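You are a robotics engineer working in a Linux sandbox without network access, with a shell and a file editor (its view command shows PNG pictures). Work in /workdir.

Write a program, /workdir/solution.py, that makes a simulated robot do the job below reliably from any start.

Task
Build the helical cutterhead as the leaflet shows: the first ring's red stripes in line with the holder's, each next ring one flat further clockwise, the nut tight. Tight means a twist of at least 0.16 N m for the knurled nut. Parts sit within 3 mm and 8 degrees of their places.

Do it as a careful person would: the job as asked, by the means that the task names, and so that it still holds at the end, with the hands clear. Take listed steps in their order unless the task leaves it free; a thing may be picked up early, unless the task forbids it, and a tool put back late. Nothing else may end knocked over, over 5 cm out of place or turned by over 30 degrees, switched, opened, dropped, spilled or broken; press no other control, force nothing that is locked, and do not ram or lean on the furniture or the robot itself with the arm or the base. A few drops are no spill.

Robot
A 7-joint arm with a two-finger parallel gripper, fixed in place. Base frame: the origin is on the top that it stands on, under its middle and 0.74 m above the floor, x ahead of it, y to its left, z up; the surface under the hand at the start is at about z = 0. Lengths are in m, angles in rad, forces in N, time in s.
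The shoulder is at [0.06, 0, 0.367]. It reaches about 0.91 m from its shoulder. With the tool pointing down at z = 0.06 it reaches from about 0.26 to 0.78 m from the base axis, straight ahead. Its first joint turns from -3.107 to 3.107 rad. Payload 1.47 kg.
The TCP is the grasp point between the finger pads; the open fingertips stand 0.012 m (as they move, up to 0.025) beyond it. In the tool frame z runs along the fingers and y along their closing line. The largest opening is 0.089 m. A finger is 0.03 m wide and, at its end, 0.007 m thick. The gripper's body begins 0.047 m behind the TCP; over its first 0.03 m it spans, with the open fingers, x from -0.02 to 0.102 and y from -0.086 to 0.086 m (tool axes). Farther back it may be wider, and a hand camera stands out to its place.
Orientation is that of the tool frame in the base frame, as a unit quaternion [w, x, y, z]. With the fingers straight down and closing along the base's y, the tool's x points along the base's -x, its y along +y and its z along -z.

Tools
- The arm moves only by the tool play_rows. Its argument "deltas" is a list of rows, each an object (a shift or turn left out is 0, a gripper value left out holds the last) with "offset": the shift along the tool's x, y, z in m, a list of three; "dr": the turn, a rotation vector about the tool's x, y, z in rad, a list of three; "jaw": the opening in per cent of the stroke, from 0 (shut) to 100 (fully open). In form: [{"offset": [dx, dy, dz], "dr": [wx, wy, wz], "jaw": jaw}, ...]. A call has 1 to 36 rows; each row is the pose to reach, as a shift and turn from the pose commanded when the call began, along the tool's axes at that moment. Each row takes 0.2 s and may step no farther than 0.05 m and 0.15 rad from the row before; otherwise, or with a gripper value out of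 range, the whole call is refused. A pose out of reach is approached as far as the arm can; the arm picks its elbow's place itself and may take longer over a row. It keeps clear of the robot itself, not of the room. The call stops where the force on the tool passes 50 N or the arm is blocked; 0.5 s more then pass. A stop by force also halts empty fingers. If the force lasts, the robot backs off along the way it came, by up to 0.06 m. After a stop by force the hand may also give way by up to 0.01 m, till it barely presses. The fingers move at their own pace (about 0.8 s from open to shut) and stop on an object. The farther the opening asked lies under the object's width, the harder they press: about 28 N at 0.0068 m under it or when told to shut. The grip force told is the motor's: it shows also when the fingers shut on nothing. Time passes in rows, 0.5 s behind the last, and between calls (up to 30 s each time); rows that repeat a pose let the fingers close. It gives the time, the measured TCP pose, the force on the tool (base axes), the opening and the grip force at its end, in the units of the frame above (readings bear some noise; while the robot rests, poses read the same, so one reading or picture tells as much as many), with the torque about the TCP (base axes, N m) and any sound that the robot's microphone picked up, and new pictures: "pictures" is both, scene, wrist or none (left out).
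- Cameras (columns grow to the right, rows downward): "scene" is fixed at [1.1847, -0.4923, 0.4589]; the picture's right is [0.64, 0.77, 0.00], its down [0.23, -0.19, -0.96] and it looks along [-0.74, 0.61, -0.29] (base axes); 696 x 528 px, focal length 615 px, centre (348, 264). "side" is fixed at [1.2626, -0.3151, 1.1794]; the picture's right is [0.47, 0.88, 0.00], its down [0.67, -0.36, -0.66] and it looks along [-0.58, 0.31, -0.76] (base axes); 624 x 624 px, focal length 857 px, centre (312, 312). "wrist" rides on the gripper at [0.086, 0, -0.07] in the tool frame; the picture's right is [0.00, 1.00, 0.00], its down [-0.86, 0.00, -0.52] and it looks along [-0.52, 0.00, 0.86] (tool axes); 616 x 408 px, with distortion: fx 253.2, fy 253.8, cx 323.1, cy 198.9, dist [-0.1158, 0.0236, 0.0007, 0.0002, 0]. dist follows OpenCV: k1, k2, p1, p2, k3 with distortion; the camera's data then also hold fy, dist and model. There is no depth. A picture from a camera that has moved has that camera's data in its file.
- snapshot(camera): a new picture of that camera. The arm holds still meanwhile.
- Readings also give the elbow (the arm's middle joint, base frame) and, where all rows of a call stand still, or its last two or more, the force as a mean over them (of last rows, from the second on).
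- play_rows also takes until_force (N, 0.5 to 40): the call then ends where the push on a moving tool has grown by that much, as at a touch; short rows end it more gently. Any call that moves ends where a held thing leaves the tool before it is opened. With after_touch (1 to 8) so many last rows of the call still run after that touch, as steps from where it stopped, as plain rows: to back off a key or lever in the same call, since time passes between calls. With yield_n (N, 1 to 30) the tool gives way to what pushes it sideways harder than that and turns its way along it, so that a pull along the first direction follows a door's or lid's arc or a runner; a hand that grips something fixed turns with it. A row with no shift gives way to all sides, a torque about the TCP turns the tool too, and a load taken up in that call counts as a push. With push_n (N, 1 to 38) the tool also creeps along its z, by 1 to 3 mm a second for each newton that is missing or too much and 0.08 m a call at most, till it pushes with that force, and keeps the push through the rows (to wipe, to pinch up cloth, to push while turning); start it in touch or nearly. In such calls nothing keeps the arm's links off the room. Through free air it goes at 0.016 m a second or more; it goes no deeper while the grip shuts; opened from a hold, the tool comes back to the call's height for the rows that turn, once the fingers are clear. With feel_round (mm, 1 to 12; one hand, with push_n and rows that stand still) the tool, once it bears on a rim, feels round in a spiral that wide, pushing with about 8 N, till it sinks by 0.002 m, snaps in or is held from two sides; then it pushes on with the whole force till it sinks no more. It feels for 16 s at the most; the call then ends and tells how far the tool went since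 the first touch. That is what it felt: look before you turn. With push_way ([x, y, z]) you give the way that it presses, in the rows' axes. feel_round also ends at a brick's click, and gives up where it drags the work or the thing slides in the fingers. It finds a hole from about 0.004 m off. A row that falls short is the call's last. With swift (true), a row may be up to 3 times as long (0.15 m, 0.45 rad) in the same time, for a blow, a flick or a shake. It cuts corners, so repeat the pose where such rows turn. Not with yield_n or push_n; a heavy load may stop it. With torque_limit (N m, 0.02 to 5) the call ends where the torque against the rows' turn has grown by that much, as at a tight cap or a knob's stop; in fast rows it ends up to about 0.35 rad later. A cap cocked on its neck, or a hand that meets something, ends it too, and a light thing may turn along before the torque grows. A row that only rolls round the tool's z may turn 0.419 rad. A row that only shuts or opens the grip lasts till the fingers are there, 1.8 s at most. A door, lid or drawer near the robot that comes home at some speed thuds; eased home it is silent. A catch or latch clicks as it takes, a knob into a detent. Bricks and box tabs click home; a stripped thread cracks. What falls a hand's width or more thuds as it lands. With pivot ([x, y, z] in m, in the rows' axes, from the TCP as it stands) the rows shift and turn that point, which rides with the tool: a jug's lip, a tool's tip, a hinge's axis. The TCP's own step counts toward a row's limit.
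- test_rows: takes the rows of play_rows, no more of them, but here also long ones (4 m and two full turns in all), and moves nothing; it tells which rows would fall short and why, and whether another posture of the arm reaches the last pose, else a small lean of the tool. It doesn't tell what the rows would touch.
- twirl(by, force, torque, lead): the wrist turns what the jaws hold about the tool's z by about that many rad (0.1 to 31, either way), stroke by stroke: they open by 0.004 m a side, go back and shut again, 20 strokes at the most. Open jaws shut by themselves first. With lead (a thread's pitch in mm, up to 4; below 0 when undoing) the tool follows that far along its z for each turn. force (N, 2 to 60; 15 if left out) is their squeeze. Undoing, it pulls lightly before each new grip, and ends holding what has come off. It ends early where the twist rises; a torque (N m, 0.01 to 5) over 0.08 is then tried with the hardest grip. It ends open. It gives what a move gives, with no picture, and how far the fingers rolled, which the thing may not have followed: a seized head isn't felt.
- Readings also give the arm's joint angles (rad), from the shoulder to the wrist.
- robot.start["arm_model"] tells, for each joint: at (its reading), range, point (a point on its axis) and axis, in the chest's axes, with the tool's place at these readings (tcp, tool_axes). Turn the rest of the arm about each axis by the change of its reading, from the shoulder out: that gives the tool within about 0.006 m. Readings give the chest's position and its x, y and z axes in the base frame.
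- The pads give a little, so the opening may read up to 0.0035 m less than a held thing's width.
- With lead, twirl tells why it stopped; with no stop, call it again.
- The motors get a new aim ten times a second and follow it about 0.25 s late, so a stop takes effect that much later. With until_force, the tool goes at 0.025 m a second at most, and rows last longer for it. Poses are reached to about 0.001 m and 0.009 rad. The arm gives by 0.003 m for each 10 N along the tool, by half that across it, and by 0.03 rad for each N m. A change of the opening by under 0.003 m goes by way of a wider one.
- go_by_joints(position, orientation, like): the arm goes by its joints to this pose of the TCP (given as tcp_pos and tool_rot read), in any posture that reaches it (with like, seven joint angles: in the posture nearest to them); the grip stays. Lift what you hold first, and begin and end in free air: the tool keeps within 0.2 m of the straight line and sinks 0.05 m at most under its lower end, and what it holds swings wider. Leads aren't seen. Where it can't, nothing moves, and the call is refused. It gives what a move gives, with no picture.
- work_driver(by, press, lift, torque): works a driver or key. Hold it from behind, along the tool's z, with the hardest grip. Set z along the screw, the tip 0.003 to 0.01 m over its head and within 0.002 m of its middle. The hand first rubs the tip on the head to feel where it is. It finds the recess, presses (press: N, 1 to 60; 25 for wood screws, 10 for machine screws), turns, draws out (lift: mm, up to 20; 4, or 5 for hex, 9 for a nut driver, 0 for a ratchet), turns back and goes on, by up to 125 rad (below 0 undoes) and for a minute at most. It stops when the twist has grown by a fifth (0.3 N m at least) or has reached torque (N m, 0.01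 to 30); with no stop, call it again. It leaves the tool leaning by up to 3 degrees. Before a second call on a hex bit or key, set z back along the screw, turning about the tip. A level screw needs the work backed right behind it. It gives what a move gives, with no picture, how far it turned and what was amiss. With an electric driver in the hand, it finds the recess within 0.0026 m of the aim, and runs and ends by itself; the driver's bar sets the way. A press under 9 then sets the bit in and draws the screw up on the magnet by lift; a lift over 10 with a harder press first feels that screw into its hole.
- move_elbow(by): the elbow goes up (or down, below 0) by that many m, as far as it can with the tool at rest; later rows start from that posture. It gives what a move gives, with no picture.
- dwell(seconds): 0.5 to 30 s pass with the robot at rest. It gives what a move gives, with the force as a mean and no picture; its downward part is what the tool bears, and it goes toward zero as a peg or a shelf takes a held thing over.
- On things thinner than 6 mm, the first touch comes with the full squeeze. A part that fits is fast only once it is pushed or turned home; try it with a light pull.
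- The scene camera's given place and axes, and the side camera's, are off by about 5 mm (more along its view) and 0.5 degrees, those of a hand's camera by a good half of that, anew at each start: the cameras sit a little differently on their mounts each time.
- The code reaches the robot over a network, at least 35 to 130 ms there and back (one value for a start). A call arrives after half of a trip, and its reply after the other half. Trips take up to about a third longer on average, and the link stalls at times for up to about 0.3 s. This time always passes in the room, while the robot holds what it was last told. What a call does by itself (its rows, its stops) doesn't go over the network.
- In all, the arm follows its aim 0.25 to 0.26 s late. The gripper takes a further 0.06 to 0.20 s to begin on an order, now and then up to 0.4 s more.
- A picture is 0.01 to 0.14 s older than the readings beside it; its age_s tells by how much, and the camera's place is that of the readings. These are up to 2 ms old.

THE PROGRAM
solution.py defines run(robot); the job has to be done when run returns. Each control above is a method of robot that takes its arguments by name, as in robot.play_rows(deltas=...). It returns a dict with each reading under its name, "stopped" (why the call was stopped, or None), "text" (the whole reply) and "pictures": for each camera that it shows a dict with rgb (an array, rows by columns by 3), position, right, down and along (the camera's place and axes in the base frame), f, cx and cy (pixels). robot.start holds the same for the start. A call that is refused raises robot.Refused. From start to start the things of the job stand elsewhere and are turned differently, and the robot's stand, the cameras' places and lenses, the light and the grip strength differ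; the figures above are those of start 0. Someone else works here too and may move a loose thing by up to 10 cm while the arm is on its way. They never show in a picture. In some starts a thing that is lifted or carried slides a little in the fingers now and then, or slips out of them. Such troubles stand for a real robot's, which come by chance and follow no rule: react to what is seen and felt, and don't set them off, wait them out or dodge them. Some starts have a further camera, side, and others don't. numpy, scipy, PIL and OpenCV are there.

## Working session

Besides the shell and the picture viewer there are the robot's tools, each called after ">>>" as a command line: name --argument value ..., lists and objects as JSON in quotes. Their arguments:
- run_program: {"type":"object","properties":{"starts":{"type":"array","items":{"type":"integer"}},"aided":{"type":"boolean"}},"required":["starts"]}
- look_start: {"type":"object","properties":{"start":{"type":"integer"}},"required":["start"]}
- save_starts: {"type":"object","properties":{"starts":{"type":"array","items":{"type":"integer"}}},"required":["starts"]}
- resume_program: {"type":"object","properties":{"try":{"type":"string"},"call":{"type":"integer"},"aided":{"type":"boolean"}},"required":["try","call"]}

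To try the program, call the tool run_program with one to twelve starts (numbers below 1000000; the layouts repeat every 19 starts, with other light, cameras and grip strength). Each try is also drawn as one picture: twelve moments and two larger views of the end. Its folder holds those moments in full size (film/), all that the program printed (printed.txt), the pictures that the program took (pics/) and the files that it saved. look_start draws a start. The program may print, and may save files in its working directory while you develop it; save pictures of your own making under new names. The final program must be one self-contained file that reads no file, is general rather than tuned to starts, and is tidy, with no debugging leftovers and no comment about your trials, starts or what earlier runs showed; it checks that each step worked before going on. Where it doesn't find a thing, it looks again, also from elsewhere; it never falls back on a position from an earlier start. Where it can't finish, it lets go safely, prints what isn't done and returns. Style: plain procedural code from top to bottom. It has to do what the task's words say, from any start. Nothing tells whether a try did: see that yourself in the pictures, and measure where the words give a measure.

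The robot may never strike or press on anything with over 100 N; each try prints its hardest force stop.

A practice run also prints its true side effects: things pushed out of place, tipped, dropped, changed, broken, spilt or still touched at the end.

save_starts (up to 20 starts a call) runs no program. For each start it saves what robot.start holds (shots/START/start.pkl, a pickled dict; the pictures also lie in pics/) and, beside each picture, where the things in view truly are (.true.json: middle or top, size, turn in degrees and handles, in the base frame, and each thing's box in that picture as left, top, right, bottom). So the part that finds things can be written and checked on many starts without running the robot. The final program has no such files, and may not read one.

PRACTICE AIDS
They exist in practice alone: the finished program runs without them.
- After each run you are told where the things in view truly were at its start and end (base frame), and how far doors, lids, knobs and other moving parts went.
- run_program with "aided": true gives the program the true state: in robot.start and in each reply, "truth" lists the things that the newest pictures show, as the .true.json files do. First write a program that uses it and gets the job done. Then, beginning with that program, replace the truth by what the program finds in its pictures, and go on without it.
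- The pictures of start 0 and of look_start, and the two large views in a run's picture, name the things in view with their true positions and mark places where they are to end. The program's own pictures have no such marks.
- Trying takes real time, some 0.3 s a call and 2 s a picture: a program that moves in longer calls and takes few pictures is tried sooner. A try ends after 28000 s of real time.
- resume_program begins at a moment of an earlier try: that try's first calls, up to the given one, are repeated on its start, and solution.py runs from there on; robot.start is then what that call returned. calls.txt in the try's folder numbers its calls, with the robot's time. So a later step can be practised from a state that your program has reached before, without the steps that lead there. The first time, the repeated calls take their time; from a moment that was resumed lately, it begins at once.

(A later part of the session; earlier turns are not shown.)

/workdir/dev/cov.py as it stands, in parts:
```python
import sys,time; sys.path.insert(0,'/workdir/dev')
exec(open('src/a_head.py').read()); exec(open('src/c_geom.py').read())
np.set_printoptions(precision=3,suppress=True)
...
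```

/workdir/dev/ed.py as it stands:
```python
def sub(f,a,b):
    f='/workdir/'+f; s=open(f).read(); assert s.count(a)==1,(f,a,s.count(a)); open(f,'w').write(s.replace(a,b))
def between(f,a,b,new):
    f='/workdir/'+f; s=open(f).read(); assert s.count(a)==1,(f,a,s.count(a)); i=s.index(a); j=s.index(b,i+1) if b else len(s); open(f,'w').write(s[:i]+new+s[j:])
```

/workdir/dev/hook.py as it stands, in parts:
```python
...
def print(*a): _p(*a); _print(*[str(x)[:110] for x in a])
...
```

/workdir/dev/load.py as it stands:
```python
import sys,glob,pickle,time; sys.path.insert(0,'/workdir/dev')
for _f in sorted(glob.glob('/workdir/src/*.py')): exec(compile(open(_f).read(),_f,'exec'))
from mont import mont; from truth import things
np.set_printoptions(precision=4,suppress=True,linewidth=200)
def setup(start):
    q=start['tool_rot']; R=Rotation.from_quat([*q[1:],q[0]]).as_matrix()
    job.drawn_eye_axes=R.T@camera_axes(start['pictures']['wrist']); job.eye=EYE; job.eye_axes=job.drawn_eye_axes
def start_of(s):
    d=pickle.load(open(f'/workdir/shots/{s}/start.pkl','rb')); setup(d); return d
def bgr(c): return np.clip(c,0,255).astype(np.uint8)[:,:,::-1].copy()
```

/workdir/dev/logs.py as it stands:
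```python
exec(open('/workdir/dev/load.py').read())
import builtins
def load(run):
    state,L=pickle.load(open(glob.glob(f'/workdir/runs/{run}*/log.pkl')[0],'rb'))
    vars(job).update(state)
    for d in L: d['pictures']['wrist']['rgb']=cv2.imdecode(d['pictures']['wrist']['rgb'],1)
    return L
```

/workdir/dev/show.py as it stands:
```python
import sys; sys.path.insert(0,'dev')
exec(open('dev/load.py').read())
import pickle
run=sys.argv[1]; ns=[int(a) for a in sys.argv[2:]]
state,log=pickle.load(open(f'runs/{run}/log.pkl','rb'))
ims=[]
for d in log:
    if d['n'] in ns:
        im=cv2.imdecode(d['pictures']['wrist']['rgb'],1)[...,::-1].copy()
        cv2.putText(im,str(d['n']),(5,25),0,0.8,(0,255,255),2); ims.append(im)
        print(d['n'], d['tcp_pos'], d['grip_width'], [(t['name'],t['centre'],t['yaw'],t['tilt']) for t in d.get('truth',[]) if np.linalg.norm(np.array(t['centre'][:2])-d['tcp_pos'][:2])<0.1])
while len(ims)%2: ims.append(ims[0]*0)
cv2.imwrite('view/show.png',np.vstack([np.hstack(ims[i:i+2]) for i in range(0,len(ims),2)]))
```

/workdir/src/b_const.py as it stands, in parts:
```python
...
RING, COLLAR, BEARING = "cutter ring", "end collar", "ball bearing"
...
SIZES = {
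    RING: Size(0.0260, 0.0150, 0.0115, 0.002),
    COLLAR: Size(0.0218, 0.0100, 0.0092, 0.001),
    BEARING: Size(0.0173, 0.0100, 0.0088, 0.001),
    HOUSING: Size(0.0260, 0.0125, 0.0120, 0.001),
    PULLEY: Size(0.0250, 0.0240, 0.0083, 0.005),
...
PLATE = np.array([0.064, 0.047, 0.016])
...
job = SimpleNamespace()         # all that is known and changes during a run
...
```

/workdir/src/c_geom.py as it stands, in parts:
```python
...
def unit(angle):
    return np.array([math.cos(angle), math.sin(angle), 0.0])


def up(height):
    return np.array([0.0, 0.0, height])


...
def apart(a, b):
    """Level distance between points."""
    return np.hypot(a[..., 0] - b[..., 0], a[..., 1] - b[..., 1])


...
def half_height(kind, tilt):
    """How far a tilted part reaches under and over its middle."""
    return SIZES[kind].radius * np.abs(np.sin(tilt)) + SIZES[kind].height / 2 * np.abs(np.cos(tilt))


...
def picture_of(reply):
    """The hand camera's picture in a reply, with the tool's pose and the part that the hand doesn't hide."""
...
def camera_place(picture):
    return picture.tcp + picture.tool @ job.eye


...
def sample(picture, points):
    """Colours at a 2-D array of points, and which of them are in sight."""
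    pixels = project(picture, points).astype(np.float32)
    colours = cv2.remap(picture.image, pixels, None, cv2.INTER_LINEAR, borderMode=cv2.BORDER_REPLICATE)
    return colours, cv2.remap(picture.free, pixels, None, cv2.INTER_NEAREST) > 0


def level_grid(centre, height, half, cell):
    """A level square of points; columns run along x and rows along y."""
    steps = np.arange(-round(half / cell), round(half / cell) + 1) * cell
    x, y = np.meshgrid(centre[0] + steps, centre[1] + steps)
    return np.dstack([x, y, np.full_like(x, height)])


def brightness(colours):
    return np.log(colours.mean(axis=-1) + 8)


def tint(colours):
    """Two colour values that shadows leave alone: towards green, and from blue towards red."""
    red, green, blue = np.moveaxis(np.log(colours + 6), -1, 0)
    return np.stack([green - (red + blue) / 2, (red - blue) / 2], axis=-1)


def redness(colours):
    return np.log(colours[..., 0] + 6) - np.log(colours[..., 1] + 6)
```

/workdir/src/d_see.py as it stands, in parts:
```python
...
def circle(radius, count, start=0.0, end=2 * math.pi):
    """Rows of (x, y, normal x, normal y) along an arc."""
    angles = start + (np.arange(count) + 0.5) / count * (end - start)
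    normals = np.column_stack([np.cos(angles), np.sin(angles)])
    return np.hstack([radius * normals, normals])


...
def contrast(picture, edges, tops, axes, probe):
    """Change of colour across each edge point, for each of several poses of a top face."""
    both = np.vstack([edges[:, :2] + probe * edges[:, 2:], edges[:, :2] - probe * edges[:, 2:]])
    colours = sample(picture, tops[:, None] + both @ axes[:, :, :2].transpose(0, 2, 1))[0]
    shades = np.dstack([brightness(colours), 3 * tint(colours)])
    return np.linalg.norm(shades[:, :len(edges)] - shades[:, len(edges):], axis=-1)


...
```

```bash
cd /workdir; grep -A32 "SET 370" runs/019_start1/dev.txt | cut -c1-220; echo; grep -B8 -A3 "^views" runs/019_start17/dev.txt runs/019_start9/dev.txt | cut -c18-240; python3 dev/show.py 019_start7 319 322 328 331 | cut -c1-200
```

```text
SET 370 379 ball bearing | edge [0.414, 0.076, 0.018] 90 off [ 5.9 -3.7 -4.8]
[382 680s] track [5.1 0.2 0.4] 0.007 [-0.061, 0.257, 0.23, 2.609, -0.216, 0.293, -0.452]
width 0.0346
[386 688s] elbow [0.175, -0.874, -0.365, 2.998, 0.86, 0.522, -1.557] F [ 0.5  0.2 -0.4] w 0.0346
   [387] text: out of reach, approached as far as the arm can: row 1 [0.08, -0.843, -0.269, 2.983, 0.962, 0.583, -1.625]
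[387 689s] elbow [0.08, -0.843, -0.269, 2.983, 0.962, 0.583, -1.625] chest axes: [[1.0, 0.0, 0.0], [0.0, 1.0, 0.0], [0.0, 0.0, 1.0]] F [ 0.7 -0.4 -1.1] w 0.0346
   [388] test: would fall short: row 8 (row 8: the arm would meet the robot's body; short by 0.019 m and 0.0 rad; another posture of the arm reaches the last pose)
   [395] text: out of reach, approached as far as the arm can: row 5 (row 5: the arm would meet the robot's body; short by 0.015 m and 0.0 rad) [3.061, 0.819, -2.185, 3.044, -0.464, 0.6, 1.862]
[395 704s] track [ 17.9  16.1 -82.1] 1.161 [3.061, 0.819, -2.185, 3.044, -0.464, 0.6, 1.862]
views a pose was out of reach
SET 394 395 ball bearing | flat None None off None
   [396] text: out of reach, approached as far as the arm can: row 1 (row 1: the arm would meet the robot's body; short by 0.028 m and 0.0 rad) [3.06, 0.819, -2.183, 3.042, -0.468, 0.6, 1.866]
[396 704s] track [  49.6 -245.7  -81.8] 1.756 [3.06, 0.819, -2.183, 3.042, -0.468, 0.6, 1.866]
setback a pose was out of reach
   [399] text: out of reach, approached as far as the arm can: row 1 (row 1: the arm would meet the robot's body; short by 0.024 m and 0.0 rad) [3.063, 0.82, -2.187, 3.042, -0.464, 0.604, 1.861]
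[399 706s] track [ 10.5   1.9 -80.7] 1.186 [3.063, 0.82, -2.187, 3.042, -0.464, 0.604, 1.861]
   [400] text: out of reach, approached as far as the arm can: row 1 (row 1: the arm would meet the robot's body; short by 0.027 m and 0.0 rad) [3.063, 0.82, -2.187, 3.042, -0.464, 0.604, 1.861]
[400 707s] track [  49.6 -245.6  -80.8] 1.756 [3.063, 0.82, -2.187, 3.042, -0.464, 0.604, 1.861]
setback a pose was out of reach
   [403] text: out of reach, approached as far as the arm can: row 1 (row 1: the arm would meet the robot's body; short by 0.027 m and 0.0 rad) [3.065, 0.819, -2.199, 3.039, -0.461, 0.604, 1.847]
[403 710s] track [ 11.3   1.9 -79.9] 1.183 [3.065, 0.819, -2.199, 3.039, -0.461, 0.604, 1.847]
   [404] text: out of reach, approached as far as the arm can: row 1 (row 1: the arm would meet the robot's body; short by 0.028 m and 0.0 rad) [3.063, 0.819, -2.199, 3.039, -0.461, 0.604, 1.847]
[404 710s] track [  50.3 -245.1  -79.9] 1.755 [3.063, 0.819, -2.199, 3.039, -0.461, 0.604, 1.847]
setback a pose was out of reach
   [407] text: out of reach, approached as far as the arm can: row 1 (row 1: the arm would meet the robot's body; short by 0.025 m and 0.0 rad) [3.053, 0.817, -2.19, 3.03, -0.464, 0.613, 1.843]
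[407 713s] track [ 12.8   1.8 -77.9] 1.183 [3.053, 0.817, -2.19, 3.03, -0.464, 0.613, 1.843]
   [408] text: out of reach, approached as far as the arm can: row 1 (row 1: the arm would meet the robot's body; short by 0.039 m and 0.0 rad) [3.053, 0.817, -2.189, 3.03, -0.464, 0.613, 1.845]
[408 713s] track [  51.6 -244.8  -77.9] 1.752 [3.053, 0.817, -2.189, 3.03, -0.464, 0.613, 1.845]
setback a pose was out of reach
   [411] text: out of reach, approached as far as the arm can: row 1 (row 1: the arm would meet the robot's body; short by 0.039 m and 0.0 rad) [3.056, 0.822, -2.19, 3.035, -0.463, 0.606, 1.848]
[411 716s] track [ 12.5   2.4 -78. ] 1.184 [3.056, 0.822, -2.19, 3.035, -0.463, 0.606, 1.848]
   [412] text: out of reach, approached as far as the arm can: row 1 (row 1: the arm would meet the robot's body; short by 0.037 m and 0.0 rad) [3.056, 0.822, -2.19, 3.035, -0.463, 0.606, 1.848]
[412 716s] track [-258.9   62.7  -78. ] 0.973 [3.056, 0.822, -2.19, 3.035, -0.463, 0.606, 1.848]

dev.txt-   [244] text: out of reach, approached as far as the arm can: row 1 [-0.056, 0.552, -0.407, 1.353, 0.216, 1.281, -0.127]
dev.txt-[244 443s] elbow [-0.056, 0.552, -0.407, 1.353, 0.216, 1.281, -0.127] chest axes: [[1.0, 0.0, 0.0], [0.0, 1.0, 0.0], [0.0, 0.0, 1.0]] F [-0.5  0.3 -0.3] w 0.0436
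dev.txt-width 0.0437
dev.txt-[265 484s] elbow [1.745, -0.803, -1.552, 1.808, 2.133, -1.229, -2.323] F [ 0.5 -0.6 -0.8] w 0.0892
dev.txt-   [266] text: out of reach, approached as far as the arm can: row 1 [2.021, -0.375, -2.201, 1.719, 2.724, -0.963, -2.786]
dev.txt-[266 485s] elbow [2.021, -0.375, -2.201, 1.719, 2.724, -0.963, -2.786] chest axes: [[1.0, 0.0, 0.0], [0.0, 1.0, 0.0], [0.0, 0.0, 1.0]] F [-1.   0.   0.7] w 0.0892
dev.txt-   [268] text: out of reach, approached as far as the arm can: row 5 (row 5: joint 6 at its end (1 is at the shoulder); short by 0.009 m and 0.035 rad) [2.688, -0.976, -2.555, 0.707, 2.686, -1.653, -2.941]
dev.txt-[268 488s] track [-7.1 -4.1 -1. ] 0.040 [2.688, -0.976, -2.555, 0.707, 2.686, -1.653, -2.941]
dev.txt:views a pose was out of reach
dev.txt-SET 264 268 end collar | edge [0.541, -0.209, 0.022] 90 off [1.4 0.2 0.1]
dev.txt-width 0.0437
dev.txt-SET 281 295 end collar | flat [0.457, -0.207, 0.005] 180 off [ -3.2   3.3 -14.8]

ev.txt-[441 789s] elbow [-0.677, 0.789, 1.124, 1.396, 2.503, -1.522, -2.627] F [ 0.1  0.7 -0.7] w 0.0887
ev.txt-   [442] text: out of reach, approached as far as the arm can: row 1 [-0.422, 0.604, 0.59, 1.363, 2.838, -1.417, -2.892]
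ev.txt-[442 791s] elbow [-0.422, 0.604, 0.59, 1.363, 2.838, -1.417, -2.892] chest axes: [[1.0, 0.0, 0.0], [0.0, 1.0, 0.0], [0.0, 0.0, 1.0]] F [ 0.  -1.1 -0.2] w 0.0887
ev.txt-[445 796s] elbow [-2.351, 0.513, 2.697, 2.564, 2.325, -0.578, -2.211] F [ 0.4  0.  -1. ] w 0.0887
ev.txt-   [446] text: out of reach, approached as far as the arm can: row 1 [-2.552, 0.466, 2.822, 2.531, 2.506, -0.518, -2.407]
ev.txt-[446 797s] elbow [-2.552, 0.466, 2.822, 2.531, 2.506, -0.518, -2.407] chest axes: [[1.0, 0.0, 0.0], [0.0, 1.0, 0.0], [0.0, 0.0, 1.0]] F [-0.2  0.2  0.4] w 0.0887
ev.txt-   [447] text: out of reach, approached as far as the arm can: row 3 (row 3: the arm would meet the robot's body; short by 0.01 m and 0.0 rad) [-2.512, 0.361, 2.827, 3.053, 1.028, -0.342, -0.784]
ev.txt-[447 799s] track [ 11.1  -1.4 121.7] 0.005 [-2.512, 0.361, 2.827, 3.053, 1.028, -0.342, -0.784]
ev.txt:views a pose was out of reach
ev.txt-SET 437 447 ball bearing | flat [0.488, -0.1, 0.005] 180 off [ -1.2   1.4 -10. ]
ev.txt-[448 802s] elbow [-1.061, 0.428, 2.208, 2.278, 2.604, -0.934, -2.543] F [ 0.  -0.1 -0.6] w 0.0887
ev.txt-   [449] text: out of reach, approached as far as the arm can: row 1 [-1.593, 0.248, 2.555, 2.246, 2.913, -0.848, -2.887]
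319 [0.6005, 0.0292, 0.3201] 0.0888 []
322 [0.6443, 0.1054, 0.1462] 0.0886 []
328 [0.5493, -0.0496, 0.0909] 0.0886 []
331 [0.6517, -0.044, 0.1423] 0.0886 []
```

View /workdir/view/show.png

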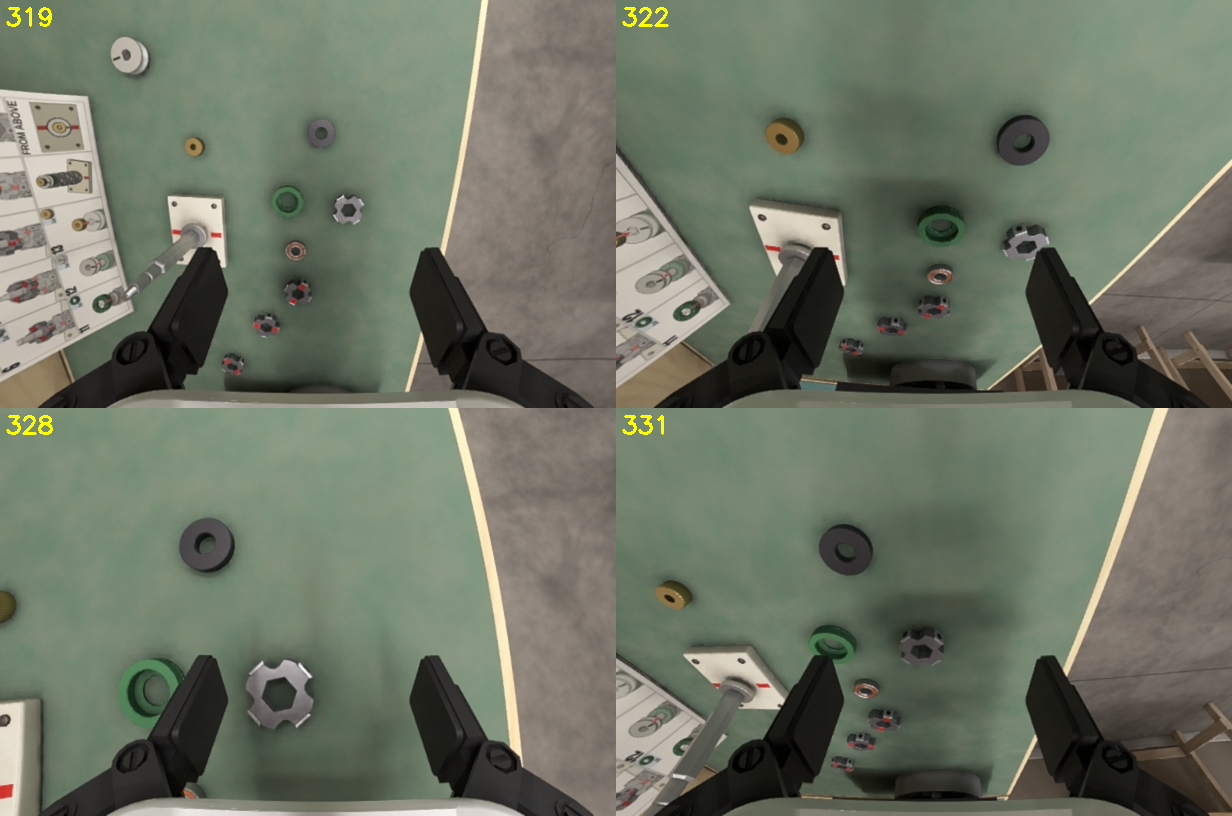

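```bash
cd /workdir && cat > src/e_stray.py <<'EOF'


# ---------------------------------------------------------------- seeing a part that has fallen badly

def unit_rows(vectors):
    return vectors / (np.linalg.norm(vectors, axis=-1, keepdims=True) + 1e-9)


def rims(kind):
    """A part's visible edges at any tilt: points and tangents along (across the view, towards the camera, its axis)."""
    size = SIZES[kind]
    radius, half = size.radius - (0.001 if kind == RING else 0), size.height / 2
    arcs = [(circle(radius, 24), half), (circle(size.bore, 16), half), (circle(radius, 12, 0, math.pi), -half)]
    rows = [[x, y, height, -ny, nx, 0] for arc, height in arcs for x, y, nx, ny in arc]
    return np.array(rows + [[side * radius, 0, share * half, 0, 0, 1] for side in (-1, 1) for share in (-0.5, 0.5)])


def rim_score(pictures, kind, middles, normals, probe):
    """From 0 to 1, how well the pictures show a part's edges, for each of several middles and axes."""
    edges, total, count = rims(kind), 0, 0
    for picture in pictures:
        sight = unit_rows(camera_place(picture) - middles)
        front = normals * np.sign((normals * sight).sum(axis=1, keepdims=True))
        across = unit_rows(np.cross(sight, front))
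        frames = np.stack([across, np.cross(front, across), front], axis=1)
        points = middles[:, None] + edges[:, :3] @ frames
        step = probe * unit_rows(np.cross(edges[:, 3:] @ frames, sight[:, None]))
        (one, one_seen), (other, other_seen) = sample(picture, points + step), sample(picture, points - step)
        seen = one_seen & other_seen
        total = total + (np.tanh(np.linalg.norm(shades(one) - shades(other), axis=-1) / 0.3) * seen).sum(axis=1)
        count = count + seen.sum(axis=1)
    return total / (count + 0.3 * len(edges))


def resting_poses(kind, centre):
    """Middles and axes of a part that lies flat, leans or stands on edge near a point, on the bench or on something."""
    ways = [(0.0, 0.0, base) for base in (0.0, 0.014, 0.024)]
    ways += [(tilt, side, 0.0) for tilt in (0.35, 0.65) for side in np.arange(8) * math.pi / 4]
    ways += [(math.pi / 2, side, base) for side in np.arange(12) * math.pi / 12 for base in (0.0, PLATE[2])]
    grid = level_grid(centre, job.holder[2], 0.064, 0.004).reshape(-1, 3)
    for tilt, side, base in ways:
        normal = math.sin(tilt) * unit(side) + up(math.cos(tilt))
        yield grid + up(base + half_height(kind, tilt)), np.tile(normal, (len(grid), 1))


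def refine(pictures, kind, middle, normal):
    steps = np.array(list(itertools.product((-1, 0, 1), repeat=5)))
    for span in (0.003, 0.002, 0.002, 0.001, 0.001, 0.0005):
        sideways = np.linalg.svd(normal[None])[2][1:]
        middles = middle + span * steps[:, :3]
        normals = unit_rows(normal + span / SIZES[kind].radius * steps[:, 3:] @ sideways)
        scores = rim_score(pictures, kind, middles, normals, max(span, 0.0012))
        middle, normal = middles[scores.argmax()], normals[scores.argmax()]
    return scores.max(), middle, normal
EOF
python3 - <<'EOF'
exec(open('/workdir/dev/ed.py').read())
sub('src/d_see.py','''    shades = np.dstack([brightness(colours), 3 * tint(colours)])
    return np.linalg.norm(shades[:, :len(edges)] - shades[:, len(edges):], axis=-1)''',
'''    return np.linalg.norm(np.subtract(*np.split(shades(colours), 2, axis=1)), axis=-1)''')
sub('src/c_geom.py','def redness(','''def shades(colours):
    return np.dstack([brightness(colours), 3 * tint(colours)])


def redness(''')
EOF
cat > dev/t16.py <<'EOF'
exec(open('/workdir/dev/logs.py').read())
def sets(run):
    L=load(run); S={}
    for d in L:
        if 'set' in d: S.setdefault(d['set'][0],[]).append(d)
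    return [(v[0]['set'],v) for v in S.values() if v[0]['set'][3]]
if __name__=='__main__':
  rng=np.random.default_rng(0)
  for run in sys.argv[1:]:
    for (n0,kind,place,t),ds in sets(run):
        P=[picture_of(d) for d in ds]; t0=time.time()
        c=np.array(t['centre']); centre=c+[*rng.uniform(-.03,.03,2),0]
        cands=[]
        for M,N in resting_poses(kind,centre):
            s=rim_score(P,kind,M,N,0.0025)
            for _ in range(2):
                i=s.argmax(); cands.append((s[i],M[i],N[i])); s[apart(M,M[i])<0.02]=0
        cands.sort(key=lambda a:-a[0]); t1=time.time()
        R=sorted([(*refine(P,kind,m,n),k,s) for k,(s,m,n) in enumerate(cands[:12])],key=lambda a:-a[0])
        ok=lambda r: np.linalg.norm(r[1]-c)<0.004 and abs(math.degrees(math.acos(abs(r[2][2])))-min(t['tilt'],180-t['tilt']))<10
        g=[r for r in R if ok(r)]; b=[r for r in R if not ok(r)]
        f=lambda r:'%.2f (#%d %.2f) d%s t%2.0f'%(r[0],r[3],r[4],((r[1]-c)*1000).round().astype(int),math.degrees(math.acos(abs(r[2][2]))))
        print(run[4:],n0,kind[:12].ljust(12),'z%2.0f t%3d'%(c[2]*1000,t['tilt']),len(P),'|',f(g[0]) if g else 'MISS','|',f(b[0]) if b else '', '' if g and ok(R[0]) else '<<<<','%.1f %.1f'%(t1-t0,time.time()-t1),flush=True)
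EOF
(python3 dev/t16.py 019_start1/ 019_start11 019_start7 > /tmp/o1.txt 2>&1 &) ; sed -i "s#glob.glob(f'/workdir/runs/{run}\*/log.pkl')\[0\]#sorted(glob.glob(f'/workdir/runs/{run}/log.pkl')+glob.glob(f'/workdir/runs/{run}*/log.pkl'),key=len)[0]#" dev/logs.py; sleep 1; pkill -f t16.py; (python3 dev/t16.py 019_start1 019_start11 019_start7 > /tmp/o1.txt 2>&1 &); python3 dev/t16.py 019_start9 019_start17 > /tmp/o2.txt 2>&1; sleep 20; cat /tmp/o1.txt /tmp/o2.txt
```

```text
start1 59 cutter ring  z26 t 90 5 | 0.72 (#1 0.68) d[0 0 0] t90 | 0.51 (#9 0.58) d[ 3 -2  7] t90  2.6 0.9
start1 85 cutter ring  z 8 t180 5 | 0.74 (#8 0.68) d[0 0 0] t 4 | 0.71 (#5 0.69) d[ 0 -1  0] t11  2.4 0.9
start1 130 bearing hous z26 t 90 5 | 0.81 (#2 0.67) d[-1 -1  0] t89 | 0.56 (#6 0.58) d[-1 -1 -1] t58  2.4 0.9
start1 159 bearing hous z 7 t180 5 | 0.77 (#2 0.73) d[0 0 0] t 1 | 0.65 (#10 0.65) d[-1  0  4] t16  2.4 0.9
start1 231 knurled nut  z 7 t  0 5 | 0.93 (#1 0.84) d[ 0  0 -1] t 2 |   2.5 1.0
start1 279 end collar   z22 t 90 5 | 0.86 (#0 0.88) d[0 0 0] t90 | 0.58 (#5 0.60) d[0 1 0] t67  2.5 0.9
start1 305 end collar   z 5 t180 5 | 0.86 (#6 0.70) d[0 0 0] t 0 | 0.72 (#10 0.58) d[0 0 3] t12  2.5 0.9
start1 370 ball bearing z18 t 90 3 | 0.69 (#0 0.75) d[ 0 -1  0] t87 | 0.60 (#3 0.66) d[ 79  48 -14] t19  1.5 0.6
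start11 59 cutter ring  z26 t 90 5 | 0.73 (#2 0.66) d[ 0 -1  0] t90 | 0.51 (#6 0.59) d[-3  0 -3] t59  2.5 0.9
start11 85 cutter ring  z 8 t180 5 | 0.76 (#5 0.69) d[-1 -1  0] t 4 | 0.61 (#9 0.58) d[-1 -1  4] t24  2.4 0.9
start11 131 bearing hous z26 t 90 5 | 0.83 (#2 0.70) d[0 0 0] t89 | 0.59 (#5 0.60) d[-3  1  7] t82  2.4 0.9
start11 163 bearing hous z 7 t180 5 | 0.76 (#0 0.84) d[1 0 1] t 1 | 0.67 (#4 0.74) d[0 2 1] t22  2.5 0.9
start11 222 knurled nut  z15 t 90 5 | 0.89 (#5 0.74) d[0 0 0] t89 | 0.67 (#9 0.72) d[-3  3 -2] t57  2.3 0.9
start11 249 knurled nut  z 7 t180 5 | 0.93 (#4 0.83) d[0 0 0] t 1 |   2.3 0.8
start11 300 end collar   z22 t 90 3 | 0.79 (#1 0.76) d[ 0  1 -1] t90 | 0.60 (#5 0.55) d[ 1  2 12] t89  1.4 0.5
start11 323 end collar   z 5 t180 3 | 0.82 (#7 0.69) d[0 0 0] t 1 | 0.71 (#10 0.60) d[1 0 3] t16  1.4 0.5
start11 367 ball bearing z18 t 90 5 | 0.76 (#3 0.69) d[0 0 0] t88 | 0.56 (#8 0.62) d[-3  2 -4] t64  2.4 0.9
start11 396 ball bearing z 5 t180 5 | 0.91 (#1 0.86) d[1 0 0] t 3 |   2.5 0.9
start11 426 cutter ring  z 8 t180 4 | 0.75 (#4 0.70) d[0 0 0] t 7 | 0.68 (#1 0.72) d[-2  0  0] t15  2.0 0.7
start11 454 cutter ring  z24 t  0 5 | 0.63 (#1 0.67) d[ 0  0 -1] t 5 | 0.60 (#5 0.65) d[-1  0  0] t12  2.3 0.9
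start11 487 cutter ring  z25 t 90 3 | 0.71 (#0 0.76) d[0 0 0] t90 | 0.58 (#8 0.57) d[72 59  0] t40  1.4 0.5
start11 560 cutter ring  z 8 t180 5 | 0.75 (#5 0.67) d[0 0 0] t 2 | 0.70 (#1 0.68) d[2 0 0] t12  2.4 0.9
start11 613 cutter ring  z39 t  0 5 | 0.65 (#0 0.66) d[-1  1 -1] t 8 | 0.56 (#1 0.64) d[-17   9 -15] t85  2.4 0.9
start7 59 cutter ring  z25 t 90 5 | 0.72 (#1 0.68) d[0 0 0] t89 | 0.51 (#9 0.59) d[ 1 -1  1] t78  2.4 0.9
start7 85 cutter ring  z 8 t180 5 | 0.73 (#1 0.68) d[0 0 0] t 4 | 0.60 (#9 0.63) d[2 0 5] t17  2.3 0.9
start7 131 bearing hous z26 t 90 5 | 0.78 (#0 0.83) d[-1  0  0] t89 | 0.55 (#5 0.60) d[ 2 -1  7] t88  2.4 0.9
start7 158 bearing hous z 7 t180 5 | 0.75 (#0 0.84) d[0 0 1] t 2 | 0.70 (#7 0.72) d[0 0 0] t11  2.4 0.9
start7 219 knurled nut  z15 t 90 5 | 0.88 (#10 0.76) d[0 0 0] t88 | 0.66 (#7 0.77) d[-1 -1 -1] t43  2.3 0.9
start7 245 knurled nut  z 7 t180 5 | 0.93 (#2 0.85) d[ 0 -1  0] t 0 |   2.3 0.9
start7 291 end collar   z22 t 90 5 | 0.84 (#0 0.87) d[ 0 -1  0] t90 | 0.52 (#3 0.63) d[-7 -7 14] t90  2.4 0.9
start9 60 cutter ring  z26 t 90 5 | 0.73 (#0 0.81) d[ 0 -1  0] t89 | 0.51 (#7 0.58) d[-3  0 -4] t57  2.5 0.9
start9 86 cutter ring  z 8 t180 5 | 0.75 (#3 0.69) d[-1  0  0] t 4 | 0.69 (#2 0.70) d[ 0 -1  0] t13  2.4 0.9
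start9 135 bearing hous z26 t 90 3 | 0.76 (#1 0.68) d[ 0 -1  0] t89 | 0.64 (#2 0.66) d[ 0 -2  7] t90  1.5 0.5
start9 157 bearing hous z 7 t180 3 | 0.71 (#6 0.70) d[-1  0  0] t 2 | 0.69 (#0 0.78) d[-2 -1 -3] t15  1.5 0.6
start9 198 drive pulley z25 t 90 5 | 0.56 (#2 0.56) d[-1  0  0] t89 | 0.44 (#5 0.53) d[-2  0 -5] t83  2.5 0.9
start9 224 drive pulley z12 t180 5 | 0.73 (#9 0.55) d[-1  0 -1] t 7 | 0.79 (#0 0.79) d[-1  0 -4] t 2 <<<< 2.5 1.0
start9 286 knurled nut  z 7 t  0 5 | 0.93 (#1 0.86) d[-1  0 -1] t 1 |   2.5 1.0
start9 333 end collar   z22 t 90 5 | 0.82 (#0 0.85) d[-1  0  0] t90 | 0.63 (#3 0.65) d[ 65  43 -25] t15  2.5 1.0
start9 359 end collar   z 5 t180 5 | 0.85 (#6 0.68) d[ 0 -1 -1] t 1 | 0.69 (#11 0.56) d[ 0 -1  3] t15  2.5 0.9
start9 406 ball bearing z18 t 90 5 | 0.73 (#0 0.81) d[ 0  0 -1] t90 | 0.58 (#9 0.60) d[-1  0  8] t90  2.4 1.0
start9 437 ball bearing z 5 t180 2 | 0.84 (#7 0.80) d[0 0 0] t 6 | 0.83 (#0 0.86) d[-1 -1 -5] t 2  1.0 0.4
start9 468 cutter ring  z18 t 26 5 | 0.74 (#1 0.77) d[ 0  0 -1] t28 | 0.66 (#9 0.72) d[ 0  0 -3] t13  2.5 0.9
start9 498 end collar   z21 t180 5 | 0.84 (#1 0.77) d[0 0 0] t 2 | 0.77 (#3 0.76) d[ 0  0 -1] t13  2.4 0.9
start9 529 cutter ring  z18 t154 5 | 0.73 (#1 0.79) d[ 0  0 -1] t27 | 0.66 (#2 0.75) d[-31  16 -11] t 6  2.4 0.9
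start9 571 cutter ring  z 8 t180 5 | 0.69 (#8 0.67) d[0 0 0] t 1 | 0.69 (#6 0.67) d[1 0 0] t10  2.4 0.9
start9 603 cutter ring  z17 t 22 5 | 0.71 (#2 0.73) d[0 0 0] t23 | 0.65 (#9 0.69) d[ 0 -1 -2] t 8  2.4 0.9
start9 636 cutter ring  z 8 t180 5 | 0.74 (#0 0.83) d[ 0 -1 -1] t 4 | 0.74 (#7 0.70) d[-54 -20   0] t 6  2.5 0.9
start9 689 cutter ring  z24 t  0 5 | 0.69 (#7 0.70) d[1 0 0] t 3 | 0.65 (#4 0.71) d[2 1 0] t13  2.4 1.0
start9 741 cutter ring  z24 t  0 5 | 0.68 (#11 0.69) d[-1  0 -1] t 1 | 0.63 (#6 0.70) d[-7 80 -1] t 5  2.5 0.9
start17 59 cutter ring  z26 t 90 5 | 0.73 (#2 0.64) d[ 0 -1  0] t89 | 0.51 (#8 0.58) d[-3  0 -4] t58  2.4 0.9
start17 85 cutter ring  z 8 t180 5 | 0.74 (#8 0.65) d[0 0 0] t 1 | 0.68 (#1 0.70) d[-2 -1  0] t18  2.5 0.9
start17 131 bearing hous z26 t 90 5 | 0.78 (#2 0.68) d[0 0 0] t89 | 0.55 (#7 0.57) d[ 0  1 -2] t58  2.4 0.9
start17 158 bearing hous z 7 t180 5 | 0.76 (#8 0.72) d[-1  0  1] t 2 | 0.66 (#9 0.66) d[-1  0  4] t14  2.4 0.9
start17 214 knurled nut  z 7 t  0 5 | 0.92 (#3 0.85) d[ 0  1 -1] t 2 | 0.74 (#9 0.79) d[ 0 -1  1] t44  2.3 0.9
start17 264 end collar   z22 t 90 1 | MISS | 0.64 (#1 0.65) d[ 0 -1 -9] t89 <<<< 0.5 0.2
start17 281 end collar   z 5 t180 5 | 0.85 (#8 0.68) d[0 0 0] t 1 | 0.70 (#11 0.57) d[0 0 3] t13  2.4 0.9
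start17 328 ball bearing z17 t 90 5 | 0.75 (#2 0.69) d[0 1 0] t88 | 0.58 (#5 0.68) d[85  3 -2] t80  2.4 0.9
start17 358 ball bearing z 5 t180 5 | 0.90 (#6 0.82) d[ 0  1 -1] t 4 |   2.4 0.9
start17 503 cutter ring  z24 t  0 5 | 0.68 (#0 0.73) d[ 0  0 -1] t 5 | 0.63 (#7 0.67) d[-1  1 -1] t14  2.4 0.9
start17 535 cutter ring  z24 t  0 5 | 0.67 (#5 0.68) d[-1  0  0] t 6 | 0.64 (#2 0.69) d[-2  0  0] t12  2.4 0.9
```

```bash
cd /workdir && ls && wc -l src/*.py dev/*.py && cat build.sh && cat src/a_head.py src/b_const.py src/c_geom.py
```

```text
__pycache__
build.sh
dev
pics
runs
shots
solution.py
src
src_bak1
src_bak2
src_bak3
start0
view
   17 src/a_head.py
   44 src/b_const.py
  150 src/c_geom.py
  175 src/d_see.py
   91 src/e_room.py
   54 src/e_stray.py
  237 src/f_move.py
   95 src/g_start.py
  183 src/h_pick.py
  179 src/i_build.py
   91 dev/base.py
   45 dev/cal0.py
   20 dev/cam.py
   38 dev/cov.py
   65 dev/drop.py
    4 dev/ed.py
   14 dev/fing.py
   34 dev/holder0.py
   58 dev/hook.py
   10 dev/kin.py
   10 dev/lay.py
   10 dev/load.py
    7 dev/logs.py
   27 dev/m1.py
   10 dev/mont.py
   13 dev/show.py
    8 dev/t1.py
    9 dev/t10.py
   23 dev/t11.py
   16 dev/t12.py
   19 dev/t13.py
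   18 dev/t14.py
    9 dev/t15.py
   23 dev/t16.py
   21 dev/t2.py
    8 dev/t3.py
   17 dev/t4.py
   32 dev/t5.py
   19 dev/t6.py
   19 dev/t7.py
   26 dev/t8.py
   16 dev/t9.py
   13 dev/tops.py
    7 dev/truth.py
 1984 total
cat src/*.py dev/hook.py > solution.py
"""Builds the helical cutterhead: seven rings, collar, bearing, housing, pulley, nut.

Everything is found with the hand camera. A pose of the hand is the array
(x, y, z, heading, lean): the TCP, the direction in which the camera stands out,
and the swing of the fingers towards that side, about their closing line.
A thing's place is the middle of its foot.
"""
import itertools
import math
from collections import namedtuple
from types import SimpleNamespace

import cv2
import numpy as np
from scipy import ndimage
from scipy.optimize import least_squares
from scipy.spatial.transform import Rotation

# The robot.
SHOULDER = np.array([0.06, 0.0, 0.367])
ARM_REACH = 0.646               # from the shoulder to the wrist
STROKE = 0.0889
EYE = np.array([0.086, 0.0, -0.07])
TRAVEL = 0.32                   # the TCP's height on its ways, over shaft and leaflet

# The parts. A part is gripped with the fingertips this far (lift) over its foot.
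RING, COLLAR, BEARING = "cutter ring", "end collar", "ball bearing"
HOUSING, PULLEY, NUT = "bearing housing", "drive pulley", "knurled nut"
PERIODS = {RING: math.pi, HOUSING: math.pi / 3, PULLEY: 2 * math.pi}    # marked parts look alike after this turn
Size = namedtuple("Size", "radius height bore lift")
SIZES = {
    RING: Size(0.0260, 0.0150, 0.0115, 0.002),
    COLLAR: Size(0.0218, 0.0100, 0.0092, 0.001),
    BEARING: Size(0.0173, 0.0100, 0.0088, 0.001),
    HOUSING: Size(0.0260, 0.0125, 0.0120, 0.001),
    PULLEY: Size(0.0250, 0.0240, 0.0083, 0.005),
    NUT: Size(0.0147, 0.0130, 0.0053, 0.001),
}

# The leaflet's steps: the part, the height of its seat, and its turn against the holder.
Step = namedtuple("Step", "kind seat turn")
STEPS = [Step(RING, 0.030 + 0.015 * k, -k * math.pi / 3) for k in range(7)] + [
    Step(COLLAR, 0.135, None), Step(BEARING, 0.145, None), Step(HOUSING, 0.145, 0.0),
    Step(PULLEY, 0.155, 0.0), Step(NUT, 0.179, None)]

# The holder, in its own frame: x along the plate, y along its stripes, towards the leaflet.
PLATE = np.array([0.064, 0.047, 0.016])
SCREWS = np.array([[x, y, 0.016] for x in (-0.052, 0.052) for y in (-0.035, 0.035)])
STRIPES = np.array([[0.0, y, 0.0167] for y in (-0.036, 0.036)])
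THREAD_START, SHAFT_TOP = 0.189, 0.195
PALM_CLEAR, OVERLOOK = 0.150, 0.240     # the TCP's heights on the shaft's axis: the lowest, and for a look
NUT_TWIST = 0.25

# The leaflet, from the middle of its lower edge: half its width, the place of its upper edge, its depth.
LEAFLET_HALF, LEAFLET_TOP, LEAFLET_DEPTH = 0.21, np.array([0.0, 0.145, 0.265]), 0.2

job = SimpleNamespace()         # all that is known and changes during a run


class Setback(Exception):
    """A step didn't go as it should."""


# ---------------------------------------------------------------- geometry

def wrap(angle, period=2 * math.pi):
    return (angle + period / 2) % period - period / 2


def unit(angle):
    return np.array([math.cos(angle), math.sin(angle), 0.0])


def up(height):
    return np.array([0.0, 0.0, height])


def spin(angle):
    c, s = math.cos(angle), math.sin(angle)
    return np.array([[c, -s, 0], [s, c, 0], [0, 0, 1]])


def turned(vector):
    return Rotation.from_rotvec(vector).as_matrix()


def yaw_of(axes):
    return math.atan2(axes[1, 0], axes[0, 0])


def apart(a, b):
    """Level distance between points."""
    return np.hypot(a[..., 0] - b[..., 0], a[..., 1] - b[..., 1])


def bearing_of(point):
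    return math.atan2(point[1] - SHOULDER[1], point[0] - SHOULDER[0])


def corners(low, high):
    return np.array(list(itertools.product(*zip(low, high))))


def middle_of(thing):
    return thing.place + thing.axes[:, 2] * SIZES[thing.kind].height / 2


def half_height(kind, tilt):
    """How far a tilted part reaches under and over its middle."""
    return SIZES[kind].radius * np.abs(np.sin(tilt)) + SIZES[kind].height / 2 * np.abs(np.cos(tilt))


def tilt_of(axes):
    return math.acos(np.clip(axes[2, 2], -1, 1))


def hand_axes(pose):
    return spin(pose[3]) @ np.diag([1.0, -1.0, -1.0]) @ turned([0.0, pose[4], 0.0])


def hand_pose(point, heading, lean=0.0):
    """The heading is kept within half a turn of the arm's bearing, as the last joint is."""
    bearing = bearing_of(point)
    return np.array([*point, bearing + wrap(heading - bearing), lean])


def raised(pose, height):
    return pose + [0.0, 0.0, height, 0.0, 0.0]


def fingertip(opening):
    """How far the fingertips stand beyond the TCP; the fingers swing on links."""
    return math.sqrt(0.055 ** 2 - (opening / 2 - 0.009) ** 2) - 0.030


def finger_boxes(opening):
    """Boxes round the tip, the pad and the links of each finger, in the tool frame."""
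    half, tip = opening / 2, fingertip(opening)
    one = [((-0.015, half, tip - 0.012), (0.015, half + 0.008, tip)),
           ((-0.015, half, tip - 0.040), (0.015, half + 0.015, tip - 0.012)),
           ((-0.020, half, -0.077), (0.020, half + 0.042, tip - 0.040))]
    return [np.array(box) * [1, side, 1] for side in (-1, 1) for box in one]


# ---------------------------------------------------------------- pictures

def picture_of(reply):
    """The hand camera's picture in a reply, with the tool's pose and the part that the hand doesn't hide."""
    shot = reply["pictures"]["wrist"]
    picture = SimpleNamespace(image=shot["rgb"].astype(np.float32), lens=shot, tcp=np.array(reply["tcp_pos"]),
                              tool=camera_axes(shot) @ job.drawn_eye_axes.T)
    picture.free = np.ones(picture.image.shape[:2], np.uint8)
    for box in finger_boxes(reply["grip_width"]) + [((-0.04, -0.09, -0.06), (0.026, 0.09, -0.047))]:
        pixels = project(picture, picture.tcp + corners(*box) @ picture.tool.T)
        cv2.fillConvexPoly(picture.free, cv2.convexHull(pixels.astype(np.int32)), 0)
    picture.free = cv2.erode(picture.free, np.ones((17, 17)), borderValue=0)
    return picture


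def camera_axes(shot):
    return Rotation.from_matrix(np.column_stack([shot["right"], shot["down"], shot["along"]])).as_matrix()


def camera_place(picture):
    return picture.tcp + picture.tool @ job.eye


def project(picture, points):
    """Pixels of points in the base frame; far outside for those that the lens can't see."""
    local = (points - camera_place(picture)) @ (picture.tool @ job.eye_axes)
    depth = np.maximum(local[..., 2], 1e-3)
    x, y = local[..., 0] / depth, local[..., 1] / depth
    lens = picture.lens
    k1, k2, p1, p2, k3 = lens.get("dist", np.zeros(5))
    rr = np.minimum(x * x + y * y, 4.0)
    gain = 1 + rr * (k1 + rr * (k2 + rr * k3))
    u = x * gain + 2 * p1 * x * y + p2 * (rr + 2 * x * x)
    v = y * gain + 2 * p2 * x * y + p1 * (rr + 2 * y * y)
    return np.clip(np.stack([u * lens["f"] + lens["cx"], v * lens.get("fy", lens["f"]) + lens["cy"]], -1), -1e4, 1e4)


def sample(picture, points):
    """Colours at a 2-D array of points, and which of them are in sight."""
    pixels = project(picture, points).astype(np.float32)
    colours = cv2.remap(picture.image, pixels, None, cv2.INTER_LINEAR, borderMode=cv2.BORDER_REPLICATE)
    return colours, cv2.remap(picture.free, pixels, None, cv2.INTER_NEAREST) > 0


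def level_grid(centre, height, half, cell):
    """A level square of points; columns run along x and rows along y."""
    steps = np.arange(-round(half / cell), round(half / cell) + 1) * cell
    x, y = np.meshgrid(centre[0] + steps, centre[1] + steps)
    return np.dstack([x, y, np.full_like(x, height)])


def brightness(colours):
    return np.log(colours.mean(axis=-1) + 8)


def tint(colours):
    """Two colour values that shadows leave alone: towards green, and from blue towards red."""
    red, green, blue = np.moveaxis(np.log(colours + 6), -1, 0)
    return np.stack([green - (red + blue) / 2, (red - blue) / 2], axis=-1)


def shades(colours):
    return np.dstack([brightness(colours), 3 * tint(colours)])


def redness(colours):
    return np.log(colours[..., 0] + 6) - np.log(colours[..., 1] + 6)
```

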